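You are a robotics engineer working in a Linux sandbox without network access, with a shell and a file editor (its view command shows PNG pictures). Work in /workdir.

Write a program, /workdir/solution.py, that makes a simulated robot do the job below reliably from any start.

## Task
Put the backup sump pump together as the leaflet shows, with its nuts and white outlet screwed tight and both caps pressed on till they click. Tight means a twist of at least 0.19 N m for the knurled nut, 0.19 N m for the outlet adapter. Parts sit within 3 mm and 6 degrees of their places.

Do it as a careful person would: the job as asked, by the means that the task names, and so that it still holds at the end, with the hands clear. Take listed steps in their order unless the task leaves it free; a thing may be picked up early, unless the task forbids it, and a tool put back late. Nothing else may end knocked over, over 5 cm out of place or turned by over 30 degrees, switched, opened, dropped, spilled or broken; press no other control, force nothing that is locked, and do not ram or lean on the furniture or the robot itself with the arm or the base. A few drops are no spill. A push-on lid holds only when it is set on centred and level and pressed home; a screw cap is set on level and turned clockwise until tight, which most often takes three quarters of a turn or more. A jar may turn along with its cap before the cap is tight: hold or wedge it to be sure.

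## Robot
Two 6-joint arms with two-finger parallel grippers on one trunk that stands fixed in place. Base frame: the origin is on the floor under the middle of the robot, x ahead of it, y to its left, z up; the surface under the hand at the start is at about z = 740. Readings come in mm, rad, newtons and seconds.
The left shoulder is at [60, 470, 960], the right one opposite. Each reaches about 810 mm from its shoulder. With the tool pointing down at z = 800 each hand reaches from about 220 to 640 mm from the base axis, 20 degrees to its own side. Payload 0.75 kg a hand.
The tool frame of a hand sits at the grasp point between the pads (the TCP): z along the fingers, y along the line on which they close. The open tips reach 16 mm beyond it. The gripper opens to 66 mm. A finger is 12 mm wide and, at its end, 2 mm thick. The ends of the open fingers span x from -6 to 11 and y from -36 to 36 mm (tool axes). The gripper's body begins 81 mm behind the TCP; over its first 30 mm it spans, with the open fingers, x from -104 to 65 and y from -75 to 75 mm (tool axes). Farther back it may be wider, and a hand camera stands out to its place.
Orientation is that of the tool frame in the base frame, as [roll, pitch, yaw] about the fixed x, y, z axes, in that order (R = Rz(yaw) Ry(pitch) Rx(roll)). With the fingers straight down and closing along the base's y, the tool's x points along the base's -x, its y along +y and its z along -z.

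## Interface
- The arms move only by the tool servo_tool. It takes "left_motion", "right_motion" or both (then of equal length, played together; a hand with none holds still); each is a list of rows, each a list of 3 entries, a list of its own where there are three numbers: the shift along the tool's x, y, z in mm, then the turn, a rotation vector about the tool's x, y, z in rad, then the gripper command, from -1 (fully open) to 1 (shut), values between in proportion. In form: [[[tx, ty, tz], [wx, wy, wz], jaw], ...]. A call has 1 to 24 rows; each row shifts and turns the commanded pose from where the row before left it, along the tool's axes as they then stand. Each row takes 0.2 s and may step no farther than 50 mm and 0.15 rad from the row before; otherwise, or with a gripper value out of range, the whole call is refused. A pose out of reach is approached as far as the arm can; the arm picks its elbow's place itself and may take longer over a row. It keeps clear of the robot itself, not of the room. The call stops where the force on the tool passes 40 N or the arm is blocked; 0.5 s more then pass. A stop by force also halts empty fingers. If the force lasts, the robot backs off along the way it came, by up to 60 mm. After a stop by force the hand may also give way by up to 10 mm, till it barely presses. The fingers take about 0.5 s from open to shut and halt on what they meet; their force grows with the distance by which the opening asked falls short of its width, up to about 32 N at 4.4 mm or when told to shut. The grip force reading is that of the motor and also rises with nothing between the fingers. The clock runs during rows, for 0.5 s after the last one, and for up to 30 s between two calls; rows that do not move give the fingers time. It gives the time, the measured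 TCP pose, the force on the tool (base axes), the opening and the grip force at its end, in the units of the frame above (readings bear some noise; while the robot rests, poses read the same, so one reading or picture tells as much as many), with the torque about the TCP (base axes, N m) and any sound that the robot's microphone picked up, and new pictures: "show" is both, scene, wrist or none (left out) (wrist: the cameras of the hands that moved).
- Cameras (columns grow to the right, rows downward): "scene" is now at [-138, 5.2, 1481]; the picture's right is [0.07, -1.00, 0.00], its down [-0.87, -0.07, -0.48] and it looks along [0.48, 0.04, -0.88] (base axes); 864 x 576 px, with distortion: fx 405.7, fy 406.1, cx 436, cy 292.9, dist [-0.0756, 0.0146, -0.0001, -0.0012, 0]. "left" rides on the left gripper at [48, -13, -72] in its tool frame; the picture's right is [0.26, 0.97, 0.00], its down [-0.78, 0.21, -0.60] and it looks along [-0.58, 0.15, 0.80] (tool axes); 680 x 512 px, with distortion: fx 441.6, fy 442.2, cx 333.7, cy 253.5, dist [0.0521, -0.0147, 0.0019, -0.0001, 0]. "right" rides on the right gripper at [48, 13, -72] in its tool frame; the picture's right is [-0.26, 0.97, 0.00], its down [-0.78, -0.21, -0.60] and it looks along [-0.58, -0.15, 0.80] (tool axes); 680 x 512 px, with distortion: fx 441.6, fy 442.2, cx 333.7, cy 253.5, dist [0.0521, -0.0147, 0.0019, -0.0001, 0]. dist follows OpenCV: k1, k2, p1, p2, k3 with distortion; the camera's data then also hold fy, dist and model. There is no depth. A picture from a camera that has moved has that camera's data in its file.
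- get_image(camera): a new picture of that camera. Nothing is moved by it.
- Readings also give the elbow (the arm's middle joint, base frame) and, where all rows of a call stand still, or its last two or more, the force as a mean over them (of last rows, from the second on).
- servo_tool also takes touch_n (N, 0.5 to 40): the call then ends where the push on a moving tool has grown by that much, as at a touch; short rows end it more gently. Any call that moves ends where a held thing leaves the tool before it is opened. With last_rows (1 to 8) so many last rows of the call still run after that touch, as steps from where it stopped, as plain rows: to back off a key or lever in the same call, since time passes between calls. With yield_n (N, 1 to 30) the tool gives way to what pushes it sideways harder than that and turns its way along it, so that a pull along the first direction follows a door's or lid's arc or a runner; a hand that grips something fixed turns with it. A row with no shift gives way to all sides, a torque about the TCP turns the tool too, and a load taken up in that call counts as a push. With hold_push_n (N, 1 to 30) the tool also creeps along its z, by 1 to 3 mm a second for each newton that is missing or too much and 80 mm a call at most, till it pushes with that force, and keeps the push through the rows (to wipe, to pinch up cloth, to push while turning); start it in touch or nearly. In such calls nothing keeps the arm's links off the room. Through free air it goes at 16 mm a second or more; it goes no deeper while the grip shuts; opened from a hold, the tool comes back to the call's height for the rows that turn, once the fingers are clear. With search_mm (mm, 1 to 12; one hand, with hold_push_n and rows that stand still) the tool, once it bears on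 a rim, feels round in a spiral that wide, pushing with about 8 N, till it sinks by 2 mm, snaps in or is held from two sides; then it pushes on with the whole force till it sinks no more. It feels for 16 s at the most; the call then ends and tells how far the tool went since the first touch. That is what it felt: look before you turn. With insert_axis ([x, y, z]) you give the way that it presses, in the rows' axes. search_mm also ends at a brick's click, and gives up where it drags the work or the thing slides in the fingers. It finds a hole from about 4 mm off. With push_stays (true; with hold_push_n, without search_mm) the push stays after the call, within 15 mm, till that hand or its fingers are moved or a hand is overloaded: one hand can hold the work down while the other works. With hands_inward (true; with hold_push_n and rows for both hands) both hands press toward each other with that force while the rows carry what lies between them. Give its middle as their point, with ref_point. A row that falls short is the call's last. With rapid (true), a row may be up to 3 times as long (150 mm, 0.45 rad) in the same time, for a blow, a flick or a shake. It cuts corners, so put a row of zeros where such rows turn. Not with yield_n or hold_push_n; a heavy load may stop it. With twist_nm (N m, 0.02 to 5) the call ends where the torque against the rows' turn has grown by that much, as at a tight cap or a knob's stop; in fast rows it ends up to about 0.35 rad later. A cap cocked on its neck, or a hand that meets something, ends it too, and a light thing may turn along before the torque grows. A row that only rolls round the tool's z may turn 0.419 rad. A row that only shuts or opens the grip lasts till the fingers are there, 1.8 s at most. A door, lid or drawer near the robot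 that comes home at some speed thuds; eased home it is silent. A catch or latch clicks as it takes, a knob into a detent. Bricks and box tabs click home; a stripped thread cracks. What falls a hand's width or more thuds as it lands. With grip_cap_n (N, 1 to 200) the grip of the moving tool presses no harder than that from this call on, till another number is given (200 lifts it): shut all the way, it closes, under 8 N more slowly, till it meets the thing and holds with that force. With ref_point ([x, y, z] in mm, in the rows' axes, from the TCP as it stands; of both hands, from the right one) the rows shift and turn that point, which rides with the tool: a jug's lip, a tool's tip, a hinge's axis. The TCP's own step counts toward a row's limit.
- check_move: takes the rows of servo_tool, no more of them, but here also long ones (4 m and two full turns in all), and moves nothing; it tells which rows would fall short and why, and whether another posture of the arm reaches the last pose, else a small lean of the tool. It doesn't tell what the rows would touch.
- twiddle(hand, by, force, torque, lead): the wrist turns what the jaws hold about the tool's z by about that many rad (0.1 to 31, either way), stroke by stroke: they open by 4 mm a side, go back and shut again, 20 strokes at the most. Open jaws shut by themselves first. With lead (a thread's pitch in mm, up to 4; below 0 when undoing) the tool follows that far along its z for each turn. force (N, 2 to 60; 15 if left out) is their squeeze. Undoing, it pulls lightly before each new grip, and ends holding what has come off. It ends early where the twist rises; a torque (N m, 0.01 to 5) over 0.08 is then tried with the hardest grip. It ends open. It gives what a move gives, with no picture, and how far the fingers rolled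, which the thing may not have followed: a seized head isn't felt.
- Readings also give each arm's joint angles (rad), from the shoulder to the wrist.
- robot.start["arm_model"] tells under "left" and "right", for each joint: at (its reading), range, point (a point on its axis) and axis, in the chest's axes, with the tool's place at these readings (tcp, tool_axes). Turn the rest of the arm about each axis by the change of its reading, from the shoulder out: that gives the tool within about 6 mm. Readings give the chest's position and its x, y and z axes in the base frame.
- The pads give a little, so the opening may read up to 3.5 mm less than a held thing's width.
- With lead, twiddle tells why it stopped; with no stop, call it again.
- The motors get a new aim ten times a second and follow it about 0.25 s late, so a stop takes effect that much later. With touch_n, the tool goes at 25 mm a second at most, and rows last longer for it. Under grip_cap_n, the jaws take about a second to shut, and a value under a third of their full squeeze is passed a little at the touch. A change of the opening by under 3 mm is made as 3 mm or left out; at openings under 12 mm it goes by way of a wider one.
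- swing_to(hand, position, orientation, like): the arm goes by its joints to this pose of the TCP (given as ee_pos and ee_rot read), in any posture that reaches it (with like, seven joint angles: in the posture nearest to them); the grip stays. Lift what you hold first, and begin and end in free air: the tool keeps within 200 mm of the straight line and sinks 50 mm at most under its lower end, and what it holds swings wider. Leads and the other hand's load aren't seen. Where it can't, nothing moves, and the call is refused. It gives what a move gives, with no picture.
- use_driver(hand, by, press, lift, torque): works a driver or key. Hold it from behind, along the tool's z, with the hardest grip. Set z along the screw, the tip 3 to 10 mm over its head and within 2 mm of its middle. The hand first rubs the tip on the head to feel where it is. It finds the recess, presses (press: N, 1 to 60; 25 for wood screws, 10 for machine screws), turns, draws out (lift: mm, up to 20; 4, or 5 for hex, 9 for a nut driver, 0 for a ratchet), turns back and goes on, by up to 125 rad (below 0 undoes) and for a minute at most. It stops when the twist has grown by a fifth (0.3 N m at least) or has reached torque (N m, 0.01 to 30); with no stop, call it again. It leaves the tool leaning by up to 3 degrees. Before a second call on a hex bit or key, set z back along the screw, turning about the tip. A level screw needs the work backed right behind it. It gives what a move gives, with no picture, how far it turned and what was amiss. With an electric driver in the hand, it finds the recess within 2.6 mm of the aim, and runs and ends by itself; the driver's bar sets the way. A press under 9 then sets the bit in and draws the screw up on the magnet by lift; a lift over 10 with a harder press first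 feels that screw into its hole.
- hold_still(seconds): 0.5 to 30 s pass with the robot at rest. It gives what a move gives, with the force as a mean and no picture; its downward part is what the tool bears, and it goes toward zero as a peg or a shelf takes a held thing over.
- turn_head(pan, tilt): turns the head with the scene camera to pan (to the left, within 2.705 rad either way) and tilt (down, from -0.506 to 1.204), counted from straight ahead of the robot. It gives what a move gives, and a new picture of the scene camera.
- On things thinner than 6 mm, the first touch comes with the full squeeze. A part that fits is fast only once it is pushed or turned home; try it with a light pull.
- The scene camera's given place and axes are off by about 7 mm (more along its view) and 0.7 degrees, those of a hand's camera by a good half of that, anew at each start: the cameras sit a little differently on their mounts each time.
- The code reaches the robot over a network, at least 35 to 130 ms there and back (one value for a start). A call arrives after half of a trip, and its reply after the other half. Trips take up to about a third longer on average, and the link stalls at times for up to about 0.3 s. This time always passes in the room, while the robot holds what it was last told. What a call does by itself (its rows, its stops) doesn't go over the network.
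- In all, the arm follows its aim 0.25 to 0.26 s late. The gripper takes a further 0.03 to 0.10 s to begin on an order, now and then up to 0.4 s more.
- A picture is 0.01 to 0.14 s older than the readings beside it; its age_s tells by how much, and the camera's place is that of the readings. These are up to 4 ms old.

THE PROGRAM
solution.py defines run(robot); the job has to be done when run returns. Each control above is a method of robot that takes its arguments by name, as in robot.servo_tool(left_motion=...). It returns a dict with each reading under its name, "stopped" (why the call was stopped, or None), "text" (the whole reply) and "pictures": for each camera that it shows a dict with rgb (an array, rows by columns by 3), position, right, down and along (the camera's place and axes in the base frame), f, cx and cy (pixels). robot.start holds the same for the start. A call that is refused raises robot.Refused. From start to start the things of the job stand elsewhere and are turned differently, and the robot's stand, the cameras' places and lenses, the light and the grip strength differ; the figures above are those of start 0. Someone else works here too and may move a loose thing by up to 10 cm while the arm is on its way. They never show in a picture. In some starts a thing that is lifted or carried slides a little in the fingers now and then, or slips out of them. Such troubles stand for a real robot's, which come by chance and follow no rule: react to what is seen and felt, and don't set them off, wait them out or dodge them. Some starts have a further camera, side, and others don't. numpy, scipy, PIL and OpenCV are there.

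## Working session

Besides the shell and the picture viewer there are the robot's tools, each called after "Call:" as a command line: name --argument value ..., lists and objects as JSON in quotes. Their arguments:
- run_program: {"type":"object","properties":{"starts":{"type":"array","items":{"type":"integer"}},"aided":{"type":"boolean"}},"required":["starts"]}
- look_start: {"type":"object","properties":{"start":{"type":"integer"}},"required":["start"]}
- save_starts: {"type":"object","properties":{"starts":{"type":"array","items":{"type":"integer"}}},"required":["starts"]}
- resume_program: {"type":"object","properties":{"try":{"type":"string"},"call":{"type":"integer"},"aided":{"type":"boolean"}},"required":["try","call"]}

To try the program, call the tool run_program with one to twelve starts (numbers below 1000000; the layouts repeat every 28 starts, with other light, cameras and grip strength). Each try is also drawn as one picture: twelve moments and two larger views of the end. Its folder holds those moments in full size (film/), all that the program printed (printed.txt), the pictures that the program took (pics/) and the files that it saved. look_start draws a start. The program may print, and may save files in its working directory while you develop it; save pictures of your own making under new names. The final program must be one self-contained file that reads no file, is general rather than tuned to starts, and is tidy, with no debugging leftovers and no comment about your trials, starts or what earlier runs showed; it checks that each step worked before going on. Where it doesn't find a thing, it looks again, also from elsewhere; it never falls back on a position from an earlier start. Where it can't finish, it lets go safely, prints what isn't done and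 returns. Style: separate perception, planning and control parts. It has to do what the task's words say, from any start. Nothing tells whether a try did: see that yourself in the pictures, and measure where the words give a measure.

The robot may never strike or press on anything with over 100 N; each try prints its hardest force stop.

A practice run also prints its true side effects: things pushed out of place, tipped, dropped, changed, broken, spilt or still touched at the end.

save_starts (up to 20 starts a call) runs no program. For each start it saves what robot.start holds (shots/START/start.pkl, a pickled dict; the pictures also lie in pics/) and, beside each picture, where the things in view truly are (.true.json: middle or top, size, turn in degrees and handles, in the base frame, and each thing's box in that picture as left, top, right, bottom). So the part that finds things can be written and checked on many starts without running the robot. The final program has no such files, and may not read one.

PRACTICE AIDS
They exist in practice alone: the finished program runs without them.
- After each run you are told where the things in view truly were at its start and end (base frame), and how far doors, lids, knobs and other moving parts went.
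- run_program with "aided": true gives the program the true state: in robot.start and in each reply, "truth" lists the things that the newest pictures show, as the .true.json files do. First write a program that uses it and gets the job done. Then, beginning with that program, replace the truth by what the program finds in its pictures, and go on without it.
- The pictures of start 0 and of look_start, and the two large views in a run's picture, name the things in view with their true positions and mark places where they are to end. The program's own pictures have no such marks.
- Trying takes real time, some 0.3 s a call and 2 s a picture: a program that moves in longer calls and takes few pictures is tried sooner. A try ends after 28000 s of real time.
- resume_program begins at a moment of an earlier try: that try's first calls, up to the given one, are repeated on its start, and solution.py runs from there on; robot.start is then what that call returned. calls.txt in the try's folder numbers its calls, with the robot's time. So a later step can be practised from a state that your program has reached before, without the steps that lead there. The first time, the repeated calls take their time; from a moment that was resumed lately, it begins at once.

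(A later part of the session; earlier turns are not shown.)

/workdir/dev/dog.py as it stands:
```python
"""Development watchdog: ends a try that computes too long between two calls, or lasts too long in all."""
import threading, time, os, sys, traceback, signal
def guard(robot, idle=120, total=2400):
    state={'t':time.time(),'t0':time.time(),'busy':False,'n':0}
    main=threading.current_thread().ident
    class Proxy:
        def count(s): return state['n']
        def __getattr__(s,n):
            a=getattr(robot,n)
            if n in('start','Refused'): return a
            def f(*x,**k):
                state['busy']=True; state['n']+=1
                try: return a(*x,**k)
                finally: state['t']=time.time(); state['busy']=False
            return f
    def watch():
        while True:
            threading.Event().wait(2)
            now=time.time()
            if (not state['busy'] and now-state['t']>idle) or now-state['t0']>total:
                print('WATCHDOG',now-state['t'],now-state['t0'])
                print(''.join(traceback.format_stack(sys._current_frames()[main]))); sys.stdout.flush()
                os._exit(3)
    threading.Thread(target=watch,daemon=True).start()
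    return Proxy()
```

```bash
cd /workdir/dev; wc -l src/*; cp final_b.py ../solution.py; ls ../runs | tail -20; free -m
```

```text
    17 src/00_head.py
   188 src/10_geometry.py
   170 src/20_parts.py
   328 src/30_vision.py
   390 src/40_world.py
   222 src/45_bench.py
   590 src/50_plan.py
   183 src/60_control.py
   330 src/70_skills.py
   427 src/80_job.py
  2845 total
050_start1007
050_start1008
050_start1009
051_start1007
052_start10
052_start16
052_start21
052_start27
052_start3
052_start8
053_start1010
053_start1011
053_start1012
053_start1013
053_start1014
053_start1015
053_start1016
053_start1017
054_start1011
054_start1016
               total        used        free      shared  buff/cache   available
Mem:            3984         404        3081          13         771        3580
Swap:              0           0           0
```

```bash
cd /workdir/dev; cat src/70_skills*
```

```text
# ======================================================================================
# Control: looking and handling
# ======================================================================================

class Scout:
    """Moves the hands about and keeps the world's estimate true to their pictures."""

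    def __init__(self, robot):
        self.world = World(['housing', 'rack'] + [seat.name for seat in SEATS])
        self.housing, self.arms = self.world['housing'], self.world.arms
        self.rig, self.bench, self.chance = Rig(robot, self.world), Bench(), np.random.default_rng(0)

    def space(self, *but, other=None):
        return Space(self.world, self.bench, but, other=other)

    def held(self, hand):
        return next((thing for thing in self.world.known() if thing.carrier is self.arms[hand]), None)

    def travel(self, hand, tool, show=False):
        arm, thing = self.arms[hand], self.held(hand)
        if self.rig.drives[hand].adrift:
            self.rig.anchor(hand)
        spheres = hand_spheres(hand, max(arm.width, self.rig.drives[hand].opening))
        if thing:
            spheres = np.vstack([spheres, part_spheres(thing.shape, thing.local)])
        for _ in range(8):
            path = plan_path(self.space(other=OTHER[hand]), arm, within_reach(arm, tool), spheres)
            if self.rig.follow(hand, path, still=2 * show, show=show):
                return
            if not self.rig.stopped_by_friction(hand):
                break
        raise Setback(f'the {hand} arm was stopped on its way', arm.tool()[:3, 3])

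    def rise(self, hand, height, **options):
        goal = lift(height) @ self.arms[hand].tool()
        for _ in range(4):
            if self.rig.glide(hand, goal, **options) or not self.rig.stopped_by_friction(hand):
                break

    def park(self, hand):
        place = np.array([250, 370 * SIDE[hand], 1040])
        if norm(self.arms[hand].tool()[:3, 3] - place) > 40:
            self.travel(hand, shift(place) @ pointing(bearing(place - SHOULDER[hand]), 0))

    def make_way(self, hand):
        self.park(OTHER[hand])

    def settle(self, hand, goal, point, tolerance):
        """Nudge the tool till a point that rides on it is where the goal has it."""
        for _ in range(3):
            miss = spot(self.arms[hand].tool(), point) - spot(goal, point)
            note('  settle', miss)
            if norm(miss * (1, 1, 0.4)) < tolerance:
                break
            self.rig.glide(hand, goal)

    def look(self, hand, *wanted):
        """Refine the estimate by a new picture. Returns the wanted things that it does not bear out."""
        picture = self.world.develop(hand, self.rig.picture(hand))
        mark(self, hand, picture)
        seen = self.world.observe(hand, picture, wanted)
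        unseen = [thing for thing in wanted if thing not in seen and not self.world.regain(hand, picture, thing)]
        snap(self, hand, picture, seen, [thing for thing in wanted if thing not in seen and thing not in unseen])
        return unseen

    def expect(self, hand, *wanted):
        for thing in self.look(hand, *wanted):
            place = thing.place
            if thing.loose and thing.upset:
                self.world.lose(thing)
            thing.upset = thing.upset or thing.loose
            raise Setback(f'the {thing.name} is not seen where it should be', place)

    def study(self, hand, picture, least=0.0):
        """Go over a picture for what has gone from its place and for what is still to be found. Returns what is found."""
        world = self.world
        mark(self, hand, picture)
        seen = world.observe(hand, world.develop(hand, picture))
        for thing in world.known():
            if thing.misses >= 2 and not (thing.fixed or thing.in_hand or world.regain(hand, picture, thing)):
                note('lost', thing.name)
                world.lose(thing)
        found = find_missing(world, self.bench, hand, picture, least)
        seen.update(found)
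        if world['motor'] in seen and world['motor'].carrier is None:
            turn_motor_by_pins(world, hand, picture, world['motor'])
        snap(self, hand, picture, seen)
        return found

    def go_to_view(self, hand, tool):
        self.make_way(hand)
        self.rig.drives[hand].opening = OPEN
        self.travel(hand, tool, show=True)

    def vantage(self, thing):
        return close_view(self.space(thing), thing, [hand for hand in SIDE if not self.held(hand)], self.chance)

    def inspect(self, thing):
        """Tell from close by how a part rests, which may not show from afar."""
        hand, tool = self.vantage(thing)
        if hand is None:
            return
        self.go_to_view(hand, tool)
        picture, place, pose = self.rig.picture(hand), thing.middle, thing.pose
        self.world.lose(thing)
        mark(self, hand, picture)
        self.world.observe(hand, self.world.develop(hand, picture))
        if not find_on_bench(self.world, self.bench, hand, picture, thing, place):
            self.world.put(thing, pose, spread_of(5, 0.4, 0.01, 0.1))
            if not self.world.track(hand, picture, thing, 0.75, 0.85):
                self.world.lose(thing)
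                thing.decoys.append(place)
        snap(self, hand, picture, {thing})
        note('  inspected', thing.name, thing.known and (thing.middle, np.degrees(tilt_of(thing.pose)), np.degrees(bearing(thing.pose[:3, 2]))))

    def take_first_views(self):
        """Learn how the cameras sit and how the arms err, from pictures of the whole bench top."""
        shots = []
        for hand in SIDE:
            self.rig.anchor(hand)
            self.park(hand)
        for hand, arm in self.arms.items():
            pictures = []
            for (x, y), *way in FIRST_VIEWS:
                self.travel(hand, viewing(hand, np.array([x, y * SIDE[hand], TABLE]), *way), show=True)
                pictures.append(self.rig.picture(hand))
                shots.append((hand, arm.joints, pictures[-1]))
            arm.mount, arm.window = fit_mount(hand, pictures[:4]), pictures[-1]
            self.park(hand)
        for least in (15, 0):
            for hand, joints, picture in shots:
                self.world.moved(hand, joints, OPEN)
                self.study(hand, picture, least)
                if not least:
                    self.bench.add(self.world, hand, picture)
                picture.maps.clear()
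        self.rig.read(self.rig.reply)
        self.bench.update(self.world)

    def survey(self):
        """Find the bench top and all the parts."""
        self.take_first_views()
        self.search(least=3)
        self.world['rack'].fixed = True

    def search(self, near=None, least=0):
        """Look from new places, at least that often, till all things are found."""
        last = None
        for count in range(28):
            missing = [thing for thing in self.world.things if thing.local is None]
            if not missing and count >= least:
                return
            for thing in missing if count in (8, 18) else ():
                thing.upset, thing.decoys, self.bench.searched[:] = True, [], 0
            interest = self.bench.interest(near)
            views = {hand: best_view(self.space(), hand, arm.window, interest) for hand, arm in self.arms.items()
                     if not self.held(hand)}
            last = hand = max(views, key=lambda hand: views[hand][0] * (1.4 if hand == last else 1))
            note('search', [thing.name for thing in missing], hand, views[hand][0], views[hand][1][:3, 3])
            self.go_to_view(hand, views[hand][1])
            picture = self.rig.picture(hand)
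            found = self.study(hand, picture)
            self.bench.add(self.world, hand, picture)
            self.bench.update(self.world)
            for thing in found:
                if thing.upset and thing.loose and len(thing.rests) > 1:
                    self.inspect(thing)
        raise DeadEnd('not found: ' + ', '.join(thing.name for thing in missing))


class Handler(Scout):
    """Picks parts up, sets them down, passes them from hand to hand, and drags the housing."""

    def depth_of(self, thing, hold):
        """How far below a part's top the fingertips are in a hold."""
        up = thing.pose[2, :3] if thing.carrier is None else UP
        return ((thing.shape.hull - spot(hold, PAD_TIP)) @ up).max()

    def reach_for(self, hand, thing, hold, wider=0.0):
        """Bring the open fingers round a part along their own line, looking on the way."""
        above = min(self.depth_of(thing, hold), 28 if thing.name == 'housing' else np.inf)
        self.rig.drives[hand].opening = GRIPS[thing.name].opening + wider
        self.travel(hand, thing.pose @ hold @ lift(-above - 45), show=True)
        for back, step in ((above + 8, 12), (0, 7)):
            self.expect(hand, thing)
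            if not back:
                self.settle(hand, thing.pose @ hold @ lift(-above - 8), PAD_TIP, 2.5)
            if not self.rig.glide(hand, thing.pose @ hold @ lift(-back), step, still=1, show=True):
                raise Setback(f'the fingers met something on their way to the {thing.name}', thing.place)
        self.look(hand, thing)
        self.settle(hand, thing.pose @ hold, PAD_TIP, 1.3)

    def pinch(self, hand, thing):
        grip = GRIPS[thing.name]
        self.rig.play(hand, opening=0)
        thing.upset = thing.name != 'housing'
        note('  shut', thing.name, self.arms[hand].width, self.rig.reply[hand + '_finger_force'])
        if not grip.fits(self.arms[hand].width):
            self.rig.play(hand, opening=grip.opening)
            raise Setback(f'the fingers did not get the {thing.name}', thing.place)

    def take(self, hand, thing, hold):
        """Shut the fingers on a part, which they centre between them."""
        self.reach_for(hand, thing, hold)
        self.pinch(hand, thing)
        tool = self.arms[hand].tool()
        aside = (inverse(tool) @ thing.pose @ hold)[1, 3]
        self.world.put(thing, shift(-aside * tool[:3, 1]) @ thing.pose, spread_of(0.1, 0.1, 0.002, 0.02), self.arms[hand])
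        self.world.let_slide(thing, SLIDING)

    def check_hold(self, hand, thing, *others, hidden=False):
        """Look at a held part, which may have slid in the fingers or out of them. One that may be hidden need only be felt."""
        if not GRIPS[thing.name].fits(self.arms[hand].width):
            raise Setback(f'the {thing.name} is not in the hand', thing.place)
        self.world.let_slide(thing)
        for unseen in self.look(hand, thing, *others):
            if not hidden and (unseen is thing or unseen.misses):
                raise Setback(f'the {unseen.name} is not seen where it should be', unseen.place)

    def take_weight(self, hand, thing):
        """Let the arm bear a heavy part, after sliding it nearer if the shoulder could not lift it from where it stands."""
        arm, drive, mass = self.arms[hand], self.rig.drives[hand], GRIPS[thing.name].mass
        offset = plan_slide(self.space(), arm, thing)
        goal = shift(offset) @ arm.tool()
        drive.bear(mass / 2)
        for _ in range(4):
            note('  slide', offset, 'torque', shoulder_torque(arm.joints, mass), 'left', goal[:3, 3] - arm.tool()[:3, 3])
            if norm((goal - arm.tool())[:2, 3]) < 12:
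                break
            self.rig.glide(hand, goal, 6, free=False, still=1)
        drive.bear(mass)

    def pick(self, hand, thing, hold):
        self.make_way(hand)
        self.take(hand, thing, hold)
        if GRIPS[thing.name].mass:
            self.take_weight(hand, thing)
        self.rise(hand, 40, step=10, still=1, show=True)
        self.check_hold(hand, thing)
        note('  in hand', to_twist(thing.local @ hold) * (1, 1, 1, 57, 57, 57))

    def let_go(self, hand, thing, pose, covariance, carrier=None):
        """Open the fingers, take the part as left at a pose, and rise to look at it."""
        self.rig.play(hand, opening=min(self.arms[hand].width + 10, OPEN))
        self.rig.drives[hand].bear(0.0)
        self.world.put(thing, pose, covariance, carrier)
        self.rise(hand, self.depth_of(thing, inverse(pose) @ self.arms[hand].tool()) + 12, still=1, show=True)
        self.expect(hand, thing)

    def set_down(self, hand, thing, site):
        spin = best_spin(self.space(), hand, thing, site, 40)
        if spin is None:
            raise Setback(f'the {thing.name} cannot be set down as it is held')
        self.travel(hand, lift(35) @ site @ spin @ inverse(thing.local), show=True)
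        self.world.let_slide(thing)
        self.look(hand, thing)
        self.rig.glide(hand, lift(-1.5) @ site @ spin @ inverse(thing.local), 6, free=False)
        covariance = spread_of(4.0, 0.4, 0.01, 0.08) if lies(site) else spread_of(2.0, 0.3, 0.003, 0.03)
        self.let_go(hand, thing, thing.at_rest(thing.pose), covariance)

    def shift_part(self, thing, leg):
        self.pick(leg.hand, thing, leg.hold)
        self.set_down(leg.hand, thing, leg.site)

    def hand_over(self, giver, thing, to_go):
        """Pass a part to the other hand in the air."""
        taker = OTHER[giver]
        cost, pose, hold = plan_meeting(self.space(), thing, giver, inverse(thing.local), to_go)
        note('  meeting', cost, pose is not None and (pose[:3, 3], np.degrees(tilt_of(pose)), np.degrees(np.pi - tilt_of(hold))))
        if np.isinf(cost):
            raise Setback(f'the {thing.name} cannot be passed on as it is held')
        self.make_way(giver)
        self.travel(giver, pose @ inverse(thing.local), show=True)
        self.check_hold(giver, thing)
        self.take(taker, thing, hold)
        self.rig.play(giver, opening=GRIPS[thing.name].width + 12)
        self.rig.glide(giver, self.arms[giver].tool() @ lift(-65))
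        self.park(giver)
        self.check_hold(taker, thing)
        note('  in hand', to_twist(thing.local @ hold) * (1, 1, 1, 57, 57, 57))

    def tug(self, hand, direction):
        """Draw the pinched housing a little way, by the wrist and the waist alone: the other joints' friction would stop the call."""
        rig, arm, drive = self.rig, self.arms[hand], self.rig.drives[hand]
        joints, start = arm.joints, spot(arm.tool(), PAD_TIP)
        motion, used, stroke = tip_motion(joints), [0, 3, 4, 5], np.zeros(6)
        demands = np.array([motion[0], motion[1], motion[5], heading(joints[0]) @ motion[3:]])
        stroke[used] = np.linalg.solve(demands[:, used], np.r_[40 * direction[:2], 0, 0])
        force = np.where(stroke == 0, *[drive.bias_for(joints, pull * direction + 9 * UP) for pull in (4, 9)])
        rig.play(hand, [drive.at_ease(joints) + gone * stroke + share * force
                        for gone, share in ((0, 0.4), (0, 0.8), (0.2, 1), (0.4, 1), (0.6, 1), (0.8, 1), (1, 1))], still=1)
        rig.ease(hand)
        gone = (spot(arm.tool(), PAD_TIP) - start) * (1, 1, 0)
        rig.play(hand, opening=GRIPS['housing'].opening, show=True)
        self.world.put(self.housing, shift(gone) @ self.housing.pose, spread_of(5, 0.3, 0.003, 0.08))
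        self.expect(hand, self.housing)
        note('  tug', hand, np.degrees(bearing(direction)), 'gone', gone, 'now', self.housing.place, np.degrees(bearing(self.housing.pose[:3, 0])))

    def draw_near(self):
        """Drag the housing to where the hands can work on it, moving aside the parts that are in its way."""
        at_wall, hold, stuck = None, None, []
        for _ in range(30):
            tugs, blockers = plan_drag(self.world, self.bench, stuck)
            note('drag plan', [(hand[0], int(np.degrees(bearing(direction)))) for hand, direction, _ in tugs], [thing.name for thing in blockers])
            hand, direction, _ = tugs[0] if tugs and not blockers else (None,) * 3
            last, hold = hold, hand and plan_tug(self.space(), hand, direction, hold if hand == at_wall else None)
            if at_wall and (hand != at_wall or hold is None or norm(spot(hold, PAD_TIP) - spot(last, PAD_TIP)) > 25
                            or hold[:3, 1] @ last[:3, 1] < 0.9):
                self.rise(at_wall, 45)
                at_wall = None
            if blockers:
                leg = plan_clearing(self.world, self.bench, blockers[0], tugs)
                if np.isinf(leg.cost):
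                    stuck.append(blockers[0])
                else:
                    self.shift_part(blockers[0], leg)
                continue
            if hold is None:
                return
            if at_wall:
                self.rig.glide(hand, self.housing.pose @ hold, 7, still=1)
            else:
                self.make_way(hand)
                self.reach_for(hand, self.housing, hold)
            at_wall = hand
            self.pinch(hand, self.housing)
            self.tug(hand, direction)
        raise Setback('the housing does not come within reach')
```

```bash
cd /workdir/dev; cat src/80_job*
```

```text
# ======================================================================================
# Control: putting the pump together
# ======================================================================================

SNUG_TWIST, TIGHT_TWIST, SURE_TWIST = 0.15, 0.215, 0.29
FINE_TURN, SHORT_TURN = 0.12, 0.42
FEELING = np.vstack([np.zeros((2, 2)), 2.0 * heading(np.radians([0, 180, 120, 300, 240, 60]))[:, :2]])


class Fitter(Handler):
    """Seats the parts, screws them tight and presses them on."""

    def site(self, seat):
        return self.world[seat.base].pose @ shift(seat.place)

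    def offset(self, thing, seat):
        """Where a part's foot is, seen from its seat."""
        return spot(inverse(self.site(seat)), thing.place)

    def fetch(self, thing, seat):
        """Get a part into a hand that can bring it to its seat. Returns that hand."""
        leg = None
        self.empty_hands(but=thing)
        for _ in range(14):
            space, goal, rise = self.space(), self.site(seat) @ lift(seat.release), seat.entry + 25 - seat.release
            if not thing.in_hand:
                leg = plan_route(space, thing, goal, rise)
                awkward = leg.cost > (60 if thing.fallen else 21)
                hindrance = awkward and find_hindrance(self.world, self.bench, thing, goal, rise, leg.cost)
                if hindrance:
                    self.remove(hindrance, thing)
                elif np.isinf(leg.cost):
                    raise Setback(f'no way is found to bring the {thing.name} to its place', thing.place)
                else:
                    self.pick(leg.hand, thing, leg.hold)
                continue
            hand = thing.carrier.hand
            if leg and leg.to == 'bench':
                self.set_down(hand, thing, leg.site)
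            elif (not leg or leg.to == 'goal') and best_spin(space, hand, thing, goal, rise) is not None:
                return hand
            elif thing.name in IN_RACK or leg and leg.to == 'hand':
                self.hand_over(hand, thing, delivery_costs(space, thing, goal, rise))
            else:
                self.set_aside(hand, thing)
            leg = None
        raise Setback(f'the {thing.name} does not get nearer to its place')

    def remove(self, hindrance, thing):
        """Move a part that keeps the fingers from another. One that can't stand by itself is laid down."""
        reserved = [(SHAPES['motor'], shift((*thing.middle[:2], TABLE)))]
        if hindrance.name in IN_RACK and not hindrance.fallen:
            seat = next(seat for seat in SEATS if seat.name == hindrance.name)
            to_go = delivery_costs(self.space(), hindrance, self.site(seat), seat.entry + 25)
            leg = plan_righting(Space(self.world, self.bench, extra=reserved), hindrance, to_go, lay=True)
        else:
            leg = plan_removal(self.world, self.bench, hindrance, reserved, np.argmin(reach_to(hindrance.place)))
        if np.isinf(leg.cost):
            raise Setback(f'the {hindrance.name} cannot be taken away from the {thing.name}', thing.place)
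        self.shift_part(hindrance, leg)

    def empty_hands(self, but=None):
        """Put away what the hands still hold after a setback."""
        for hand in SIDE:
            thing = self.held(hand)
            if thing and thing is not but:
                self.set_aside(hand, thing)

    def set_aside(self, hand, thing):
        """Put a held part down on a near free spot: upright if it stands by itself and the hold allows, or else on its side."""
        space = self.space()
        spots = free_spots(space, thing, lambda points: norm(points - thing.place) + reach_to(points).max(0), 20)
        upright, lying = [site @ turn(Z, bearing(thing.pose[:3, 0])) for site in spots], lying_sites(space, thing, spots[:8])
        for site in lying + upright if thing.name in IN_RACK else upright + lying:
            if best_spin(space, hand, thing, site, 40) is not None:
                return self.set_down(hand, thing, site)
        raise Setback(f'there is no room to put the {thing.name} down')

    def holding_at(self, thing, seat, spin, height, aside=(0.0, 0.0)):
        """The tool pose that has a held part this high over its seat."""
        return self.site(seat) @ shift((*aside, height)) @ spin @ inverse(thing.local)

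    def lower(self, hand, thing, seat, tool, step, entered=False):
        """Move a held part down against whatever it meets. Returns how high over its seat it is then seen.

        One that has entered its seat is not drawn out again just because it hardly shows there.
        """
        self.rig.glide(hand, tool, step, free=False, still=1, show=True)
        self.world.let_slide(thing, YIELDING)
        self.check_hold(hand, thing, hidden=entered)
        note('  lowered', self.offset(thing, seat), 'tilt', np.degrees(tilt_of(thing.pose)), self.rig.reply[hand + '_ft_force'])
        tell(self, thing.name, seat.base)
        return self.offset(thing, seat)[2]

    def insert(self, hand, thing, seat):
        """Bring a held part down into its seat, trying a little to each side if it meets a rim, and leave it there."""
        spin = best_spin(self.space(), hand, thing, self.site(seat) @ lift(seat.release), seat.entry + 25 - seat.release)
        goal, depth = partial(self.holding_at, thing, seat, spin), max(seat.entry - 9, seat.release - 2)
        self.make_way(hand)
        self.travel(hand, goal(seat.entry + 35), show=True)
        self.check_hold(hand, thing, self.world[seat.base].with_carriers()[-1])
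        thing.haunt = (self.world[seat.base], seat.place)
        for aside in FEELING:
            for height in (14, 4):
                self.rig.glide(hand, goal(seat.entry + height, aside), 8, still=1, show=True)
                self.check_hold(hand, thing)
                note('  at', self.offset(thing, seat), 'tilt', np.degrees(tilt_of(thing.pose)), aside)
            self.settle(hand, goal(seat.entry + 3, aside), thing.local[:3, 3], 0.9)
            height = self.lower(hand, thing, seat, goal(depth, aside), 4)
            if height < max(seat.entry - 3.5, seat.release + 1):
                break
        else:
            raise Setback(f'the {thing.name} does not go in', thing.place)
        if depth > seat.release - 2:
            self.lower(hand, thing, seat, goal(seat.release - 2), 6, entered=True)
        self.leave(hand, thing, seat, spin)

    def leave(self, hand, thing, seat, spin):
        """Press a held part that has entered its seat home, unless it is to be screwed, and let it go."""
        base = self.world[seat.base]
        if seat.clicks:
            self.press(hand, 24)
        for force in () if seat.clicks or seat.pitch else (12, 20, 28):
            if self.offset(thing, seat)[2] > seat.release + 1.5:
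                self.press(hand, force, show=True)
                self.world.let_slide(thing, SLIDING)
                self.check_hold(hand, thing, hidden=True)
                note('  pressed', force, self.offset(thing, seat))
        height = self.offset(thing, seat)[2]
        height = height if seat.pitch or height > seat.release + 2 else 0
        self.let_go(hand, thing, self.site(seat) @ lift(height) @ spin, spread_of(0.5, 1.2 + 0.4 * seat.release, 0.02, 0.02), base)
        if seat.pitch and abs(self.offset(thing, seat)[2] - seat.release) < 2:
            self.world.put(thing, self.site(seat) @ lift(seat.release), spread_of(0.3, 0.05, 0.01, 0.02), base)
        note('  rests', self.offset(thing, seat), 'tilt', np.degrees(tilt_of(thing.pose)))
        tell(self, thing.name, seat.base)

    def press(self, hand, most, show=False):
        """Push down harder and harder, till something clicks or the force is the most that is given."""
        rig, arm, drive = self.rig, self.arms[hand], self.rig.drives[hand]
        clicks, bias = rig.clicks, drive.bias_for(arm.joints, -UP)
        aim = arm.joints - drive.lag(arm.joints, np.clip(bias * drive.STIFFNESS * 10, -1, 1))
        for force in np.linspace(0, most, 1 + most // 4)[1:]:
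            done = rig.play(hand, [aim + bias * push for push in (force - 2, force)], still=1)
            note('  press', force, 'F', rig.reply[hand + '_ft_force'], 'tip', spot(arm.tool(), PAD_TIP), 'w', arm.width, 'clicks', rig.clicks - clicks)
            if not done or rig.clicks > clicks:
                break
        rig.ease(hand, show=show)

    def press_again(self, thing, seat):
        """Take a new hold on a part that sits too high on its seat, and press it down without lifting it."""
        leg = plan_leg(self.space(), thing, delivery_costs(self.space(thing), thing, self.site(seat), 40))
        if np.isinf(leg.cost):
            raise Setback(f'the fingers have no room to press on the {thing.name}')
        spin = turn(Z, bearing((inverse(self.site(seat)) @ thing.pose)[:3, 0]))
        self.make_way(leg.hand)
        self.take(leg.hand, thing, leg.hold)
        self.lower(leg.hand, thing, seat, self.holding_at(thing, seat, spin, -2), 4, entered=True)
        self.leave(leg.hand, thing, seat, spin)

    def push_home(self, thing):
        """Press a part that sits on its seat down with the shut fingertips."""
        hand, hold = plan_push(self.space(thing), thing)
        if hand is None:
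            raise Setback(f'the fingers have no room to press on the {thing.name}')
        self.make_way(hand)
        self.rig.drives[hand].opening = 30
        self.travel(hand, lift(35) @ thing.pose @ hold, show=True)
        self.expect(hand, thing)
        self.rig.glide(hand, lift(10) @ thing.pose @ hold, 8, still=1, show=True)
        self.expect(hand, thing)
        self.rig.play(hand, opening=0)
        self.settle(hand, lift(6) @ thing.pose @ hold, PAD_TIP, 1.0)
        self.rig.glide(hand, lift(-1) @ thing.pose @ hold, 3, free=False)
        self.press(hand, 48)
        self.rise(hand, 10)
        self.world.loosen(thing, spread_of(0.2, 3.0, 0.01, 0.01))
        self.rise(hand, 20, opening=30, still=1, show=True)
        self.expect(hand, thing)

    def lies_flat(self, ring, seat):
        """Whether the ring lies round the lip of its seat. The hand that put it there saw only a short arc of it."""
        hand, tool = self.vantage(ring)
        if hand is None:
            raise Setback('there is no place from which to look at the ring')
        self.go_to_view(hand, tool)
        self.world.loosen(ring, spread_of(3.0, 2.0, 0.04, 0))
        self.expect(hand, ring)
        offset = self.offset(ring, seat)
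        note('  RING', offset, 'tilt', np.degrees(tilt_of(ring.pose)), 'high', offset[2] + ring.shape.radius * tilt_of(ring.pose))
        tell(self, 'ring')
        return norm(offset[:2]) < 2.5 and offset[2] + ring.shape.radius * tilt_of(ring.pose) < 1.5

    def bed(self, ring, seat):
        """If one side of the ring rests on the lip, let it drop by pinching the other side against the lip."""
        for _ in range(4):
            if self.lies_flat(ring, seat):
                return
            offset = self.offset(ring, seat)
            hand, hold = plan_centring(self.space(ring), self.site(seat), offset)
            if hand is None or norm(offset[:2]) > seat.slack:
                break
            self.make_way(hand)
            self.reach_for(hand, ring, inverse(ring.pose) @ self.site(seat) @ hold, norm(offset[:2]))
            self.rig.play(hand, opening=0)
            note('  centring', hand, self.arms[hand].width, np.degrees(bearing(spot(hold, PAD_TIP))), np.degrees(bearing(offset)), np.degrees(np.pi - tilt_of(hold)))
            self.rig.play(hand, opening=GRIPS['ring'].opening)
            self.world.put(ring, self.site(seat), spread_of(2.0, 1.0, 0.02, 0.02), self.housing)
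            self.rise(hand, 30)
        raise Setback('the ring does not lie flat', ring.place)

    def run_down(self, thing, seat):
        """Turn a part down its thread stroke by stroke, in short turns near the end, till it resists."""
        turner = Turner(self, thing, seat)
        for count in range(60):
            near = turner.height() < 0.35 + 0.45 * seat.pitch
            twist = turner.stroke(turner.sweep, SHORT_TURN if near else turner.sweep, SNUG_TWIST)
            turner.go_back(look=twist > SNUG_TWIST or count % 4 == 3)
            if near and twist > SNUG_TWIST:
                return self.rise(turner.hand, 35)
        raise Setback(f'the {thing.name} does not screw down', thing.place)

    def tighten(self, thing, seat):
        """Turn a part that has been run down, in fine steps, till it withstands the twist that makes it tight."""
        turner = Turner(self, thing, seat)
        for wanted in np.maximum(SURE_TWIST - 0.015 * np.arange(10), TIGHT_TWIST):
            twist = turner.stroke(min(turner.sweep, 6 * FINE_TURN), FINE_TURN, wanted)
            turner.go_back(look=True)
            if twist > wanted:
                print(f'The {thing.name} withstands {twist:.2f} N m.')
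                self.world.pin(thing, self.offset(thing, seat)[2])
                return self.rise(turner.hand, 35)
        raise Setback(f'the {thing.name} does not get tight')


class Turner:
    """A hand that has been brought round a screw part, to turn it in strokes."""

    def __init__(self, fitter, thing, seat):
        self.fitter, self.rig, self.thing, self.seat, self.grip = fitter, fitter.rig, thing, seat, GRIPS[thing.name]
        _, self.hand, holds = plan_stroke(fitter.space(thing), thing.name, fitter.site(seat) @ lift(2))
        if self.hand is None:
            raise Setback(f'the fingers have no room to turn the {thing.name}')
        note('  strokes', self.hand, len(holds), np.degrees(np.pi - tilt_of(holds[0])))
        self.arm, self.hold, self.sweep = fitter.arms[self.hand], holds[0], STROKE_STEP * (len(holds) - 1)
        self.top_speed = 0.42 if tilt_of(self.hold) > 3.1 else 0.2
        fitter.make_way(self.hand)
        self.rig.drives[self.hand].opening = self.grip.width + 8
        fitter.travel(self.hand, lift(30) @ self.tool(0.0), show=True)
        fitter.expect(self.hand, thing)
        self.rig.glide(self.hand, self.tool(0.0), 6, still=1, show=True)
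        fitter.expect(self.hand, thing)
        fitter.settle(self.hand, self.tool(0.0), PAD_TIP, 1.0)

    def height(self):
        return np.clip(self.fitter.offset(self.thing, self.seat)[2], 0, self.seat.entry)

    def tool(self, angles):
        return self.fitter.site(self.seat) @ lift(self.height()) @ turn(Z, -angles) @ self.hold

    def angle(self):
        """How far along the stroke the hand is."""
        from_middle = self.hold @ inverse(self.tool(self.sweep / 2)) @ self.arm.tool() @ inverse(self.hold)
        return self.sweep / 2 - bearing(from_middle[:3, 0])

    def turn_to(self, end, step, **options):
        start, step = self.angle(), min(step, self.top_speed)
        path = self.arm.readings_for(self.tool(np.linspace(start, end, int(np.ceil(abs(end - start) / step)) + 1)))[0]
        return self.rig.follow(self.hand, path, rapid=step > 0.145, **options)

    def twist(self):
        """The twist in N m with which the part resists."""
        return self.rig.reply[self.hand + '_moment'] @ link_frames(self.arm.joints)[6][:3, :3] @ self.hold[2, :3]

    def stroke(self, length, piece, limit):
        """Shut the fingers and turn them clockwise piece by piece, till the twist passes a limit. Returns the last twist."""
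        thing, start = self.thing, self.height()
        for count, end in enumerate(np.linspace(0, length, int(np.ceil(length / piece)) + 1)[1:]):
            done = self.turn_to(end, 0.14 if piece <= SHORT_TURN else self.top_speed, free=False, opening=None if count else 0)
            note('  stroke', 'h', start, 'angle', np.degrees(self.angle()), 'w', self.arm.width, 'twist', self.twist(), 'lag %.2f' % (10.4 * (self.rig.drives[self.hand].aim - self.arm.joints)[5]), 'F', self.rig.reply[self.hand + '_ft_force'], 'off', spot(inverse(self.fitter.site(self.seat)) @ self.arm.tool(), (1.5, 0, 16 - self.grip.depth)))
            if not done or not self.grip.fits(self.arm.width):
                thing.local = lift(min(0, 0.5 - start)) @ thing.local
                raise Setback(f'the fingers lost the {thing.name} while turning it')
            if self.twist() > limit:
                break
        drop = np.clip(self.seat.pitch * self.angle() / (2 * np.pi), 0, start)
        thing.local = lift(-drop) @ thing.local
        self.fitter.world.loosen(thing, spread_of(0.02, 0.02, 0.002, 0))
        return self.twist()

    def go_back(self, look):
        self.turn_to(0.0, self.top_speed, opening=self.grip.width + 8, show=look)
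        if look:
            self.fitter.expect(self.hand, self.thing)
            tell(self.fitter, self.thing.name, 'motor')


class Job(Fitter):
    """Goes through the leaflet step by step, and picks up again after a setback."""

    def __init__(self, robot):
        super().__init__(robot)
        self.parts, self.clicks_before = {}, {}

    def part_for(self, index):
        """The part for a seat: of like parts, the one that is easiest to bring there."""
        if index not in self.parts:
            seat, space = SEATS[index], self.space()
            spare = [thing for thing in self.world.things if thing.name == seat.name and thing not in self.parts.values()]
            goal, rise = self.site(seat) @ lift(seat.release), seat.entry + 25 - seat.release
            if len(spare) > 1:
                spare.sort(key=lambda thing: plan_route(space, thing, goal, rise).cost)
            self.parts[index] = spare[0]
        return self.parts[index]

    def is_on(self, thing, seat):
        """Whether a part has gone into or onto its seat, if not all the way."""
        offset = self.offset(thing, seat)
        deep = offset[2] < (seat.release + 3 if seat.pitch else max(seat.entry - 3, seat.release + 3))
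        return thing.carrier is self.world[seat.base] and norm(offset[:2]) < seat.slack and deep

    def is_home(self, thing, seat):
        return self.is_on(thing, seat) and (seat.pitch > 0 or self.offset(thing, seat)[2] < 2.5)

    def fit(self, index):
        seat, thing = SEATS[index], self.part_for(index)
        note('=====', seat.name)
        clicks = self.clicks_before.setdefault(index, self.rig.clicks)
        if not self.is_on(thing, seat):
            self.insert(self.fetch(thing, seat), thing, seat)
        if not self.is_on(thing, seat):
            raise Setback(f'the {thing.name} is not on its seat', thing.place)
        if seat.name == 'ring':
            self.bed(thing, seat)
        elif seat.clicks and (self.rig.clicks == clicks or not self.is_home(thing, seat)):
            self.push_home(thing)
        elif not self.is_home(thing, seat):
            self.press_again(thing, seat)
        if not self.is_home(thing, seat):
            raise Setback(f'the {thing.name} is not home', thing.place)
        if seat.pitch:
            self.run_down(thing, seat)
        else:
            self.world.pin(thing, self.offset(thing, seat)[2])
        thing.fixed = True

    def fasten(self, index):
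        note('===== tighten', SEATS[index].name, index)
        self.tighten(self.parts[index], SEATS[index])

    def back_off(self):
        """Find out what the hands hold, and get them clear."""
        for hand, arm in self.arms.items():
            thing, drive = self.held(hand), self.rig.drives[hand]
            if thing and not GRIPS[thing.name].fits(arm.width):
                self.world.lose(thing)
            if not self.held(hand):
                drive.bear(0.0)
                if drive.opening == 0:
                    self.rig.play(hand, opening=arm.width + 10)
            if arm.tool()[2, 3] < TABLE + 220:
                self.rise(hand, 60)

    def review(self, place=None):
        """Look anew at a place, or else at that of a loose part that has not shown lately, and find what is missing."""
        doubtful = [thing.place for thing in self.world.known() if thing.loose and thing.misses >= 2]
        for place in doubtful[:1] if place is None else [place]:
            self.bench.searched[:] = 0
            self.search(np.r_[place[:2], TABLE], least=2)
        self.search()

    def persist(self, step, *arguments):
        """Do a step, starting it anew after each setback."""
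        setback = None
        for attempt in range(7):
            try:
                if setback:
                    self.back_off()
                if attempt in (3, 5):
                    self.empty_hands()
                if step != self.survey:
                    self.review(setback and setback.place)
                return step(*arguments)
            except Setback as newest:
                note('SETBACK', newest)
                print(f'Setback: {newest}.')
                setback = newest
        raise DeadEnd(str(setback))

    def make_room(self):
        self.empty_hands()
        self.draw_near()

    def steps(self):
        """The steps of the job. Like screw parts are all run down first, and then tightened in two rounds."""
        steps = [(self.make_room,)]
        for _, group in itertools.groupby(range(len(SEATS)), lambda index: SEATS[index].name):
            group = list(group)
            steps += [(self.fit, index) for index in group]
            if SEATS[group[0]].pitch:
                steps += [(self.fasten, index) for index in group[::-1] * min(len(group), 2)]
        return steps

    def withdraw(self):
        """Put down what is held and take the hands out of the way."""
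        for step in (self.back_off, self.empty_hands, *(partial(self.park, hand) for hand in SIDE)):
            try:
                step()
            except Setback as setback:
                print(f'While withdrawing: {setback}.')

    def assemble(self):
        steps = [(self.survey,)] + self.steps()
        try:
            while steps:
                self.persist(*steps[0])
                steps.pop(0)
            print(f'The pump is together; {self.rig.clicks} clicks were heard.')
        except Exception as reason:
            left = dict.fromkeys(f'{step.__name__} the {SEATS[index[0]].name}' for step, *index in steps if index)
            print(f'Stopped: {reason}. Not done: {", ".join(left)}.')
        self.withdraw()


def run(robot):
    Job(robot).assemble()
```

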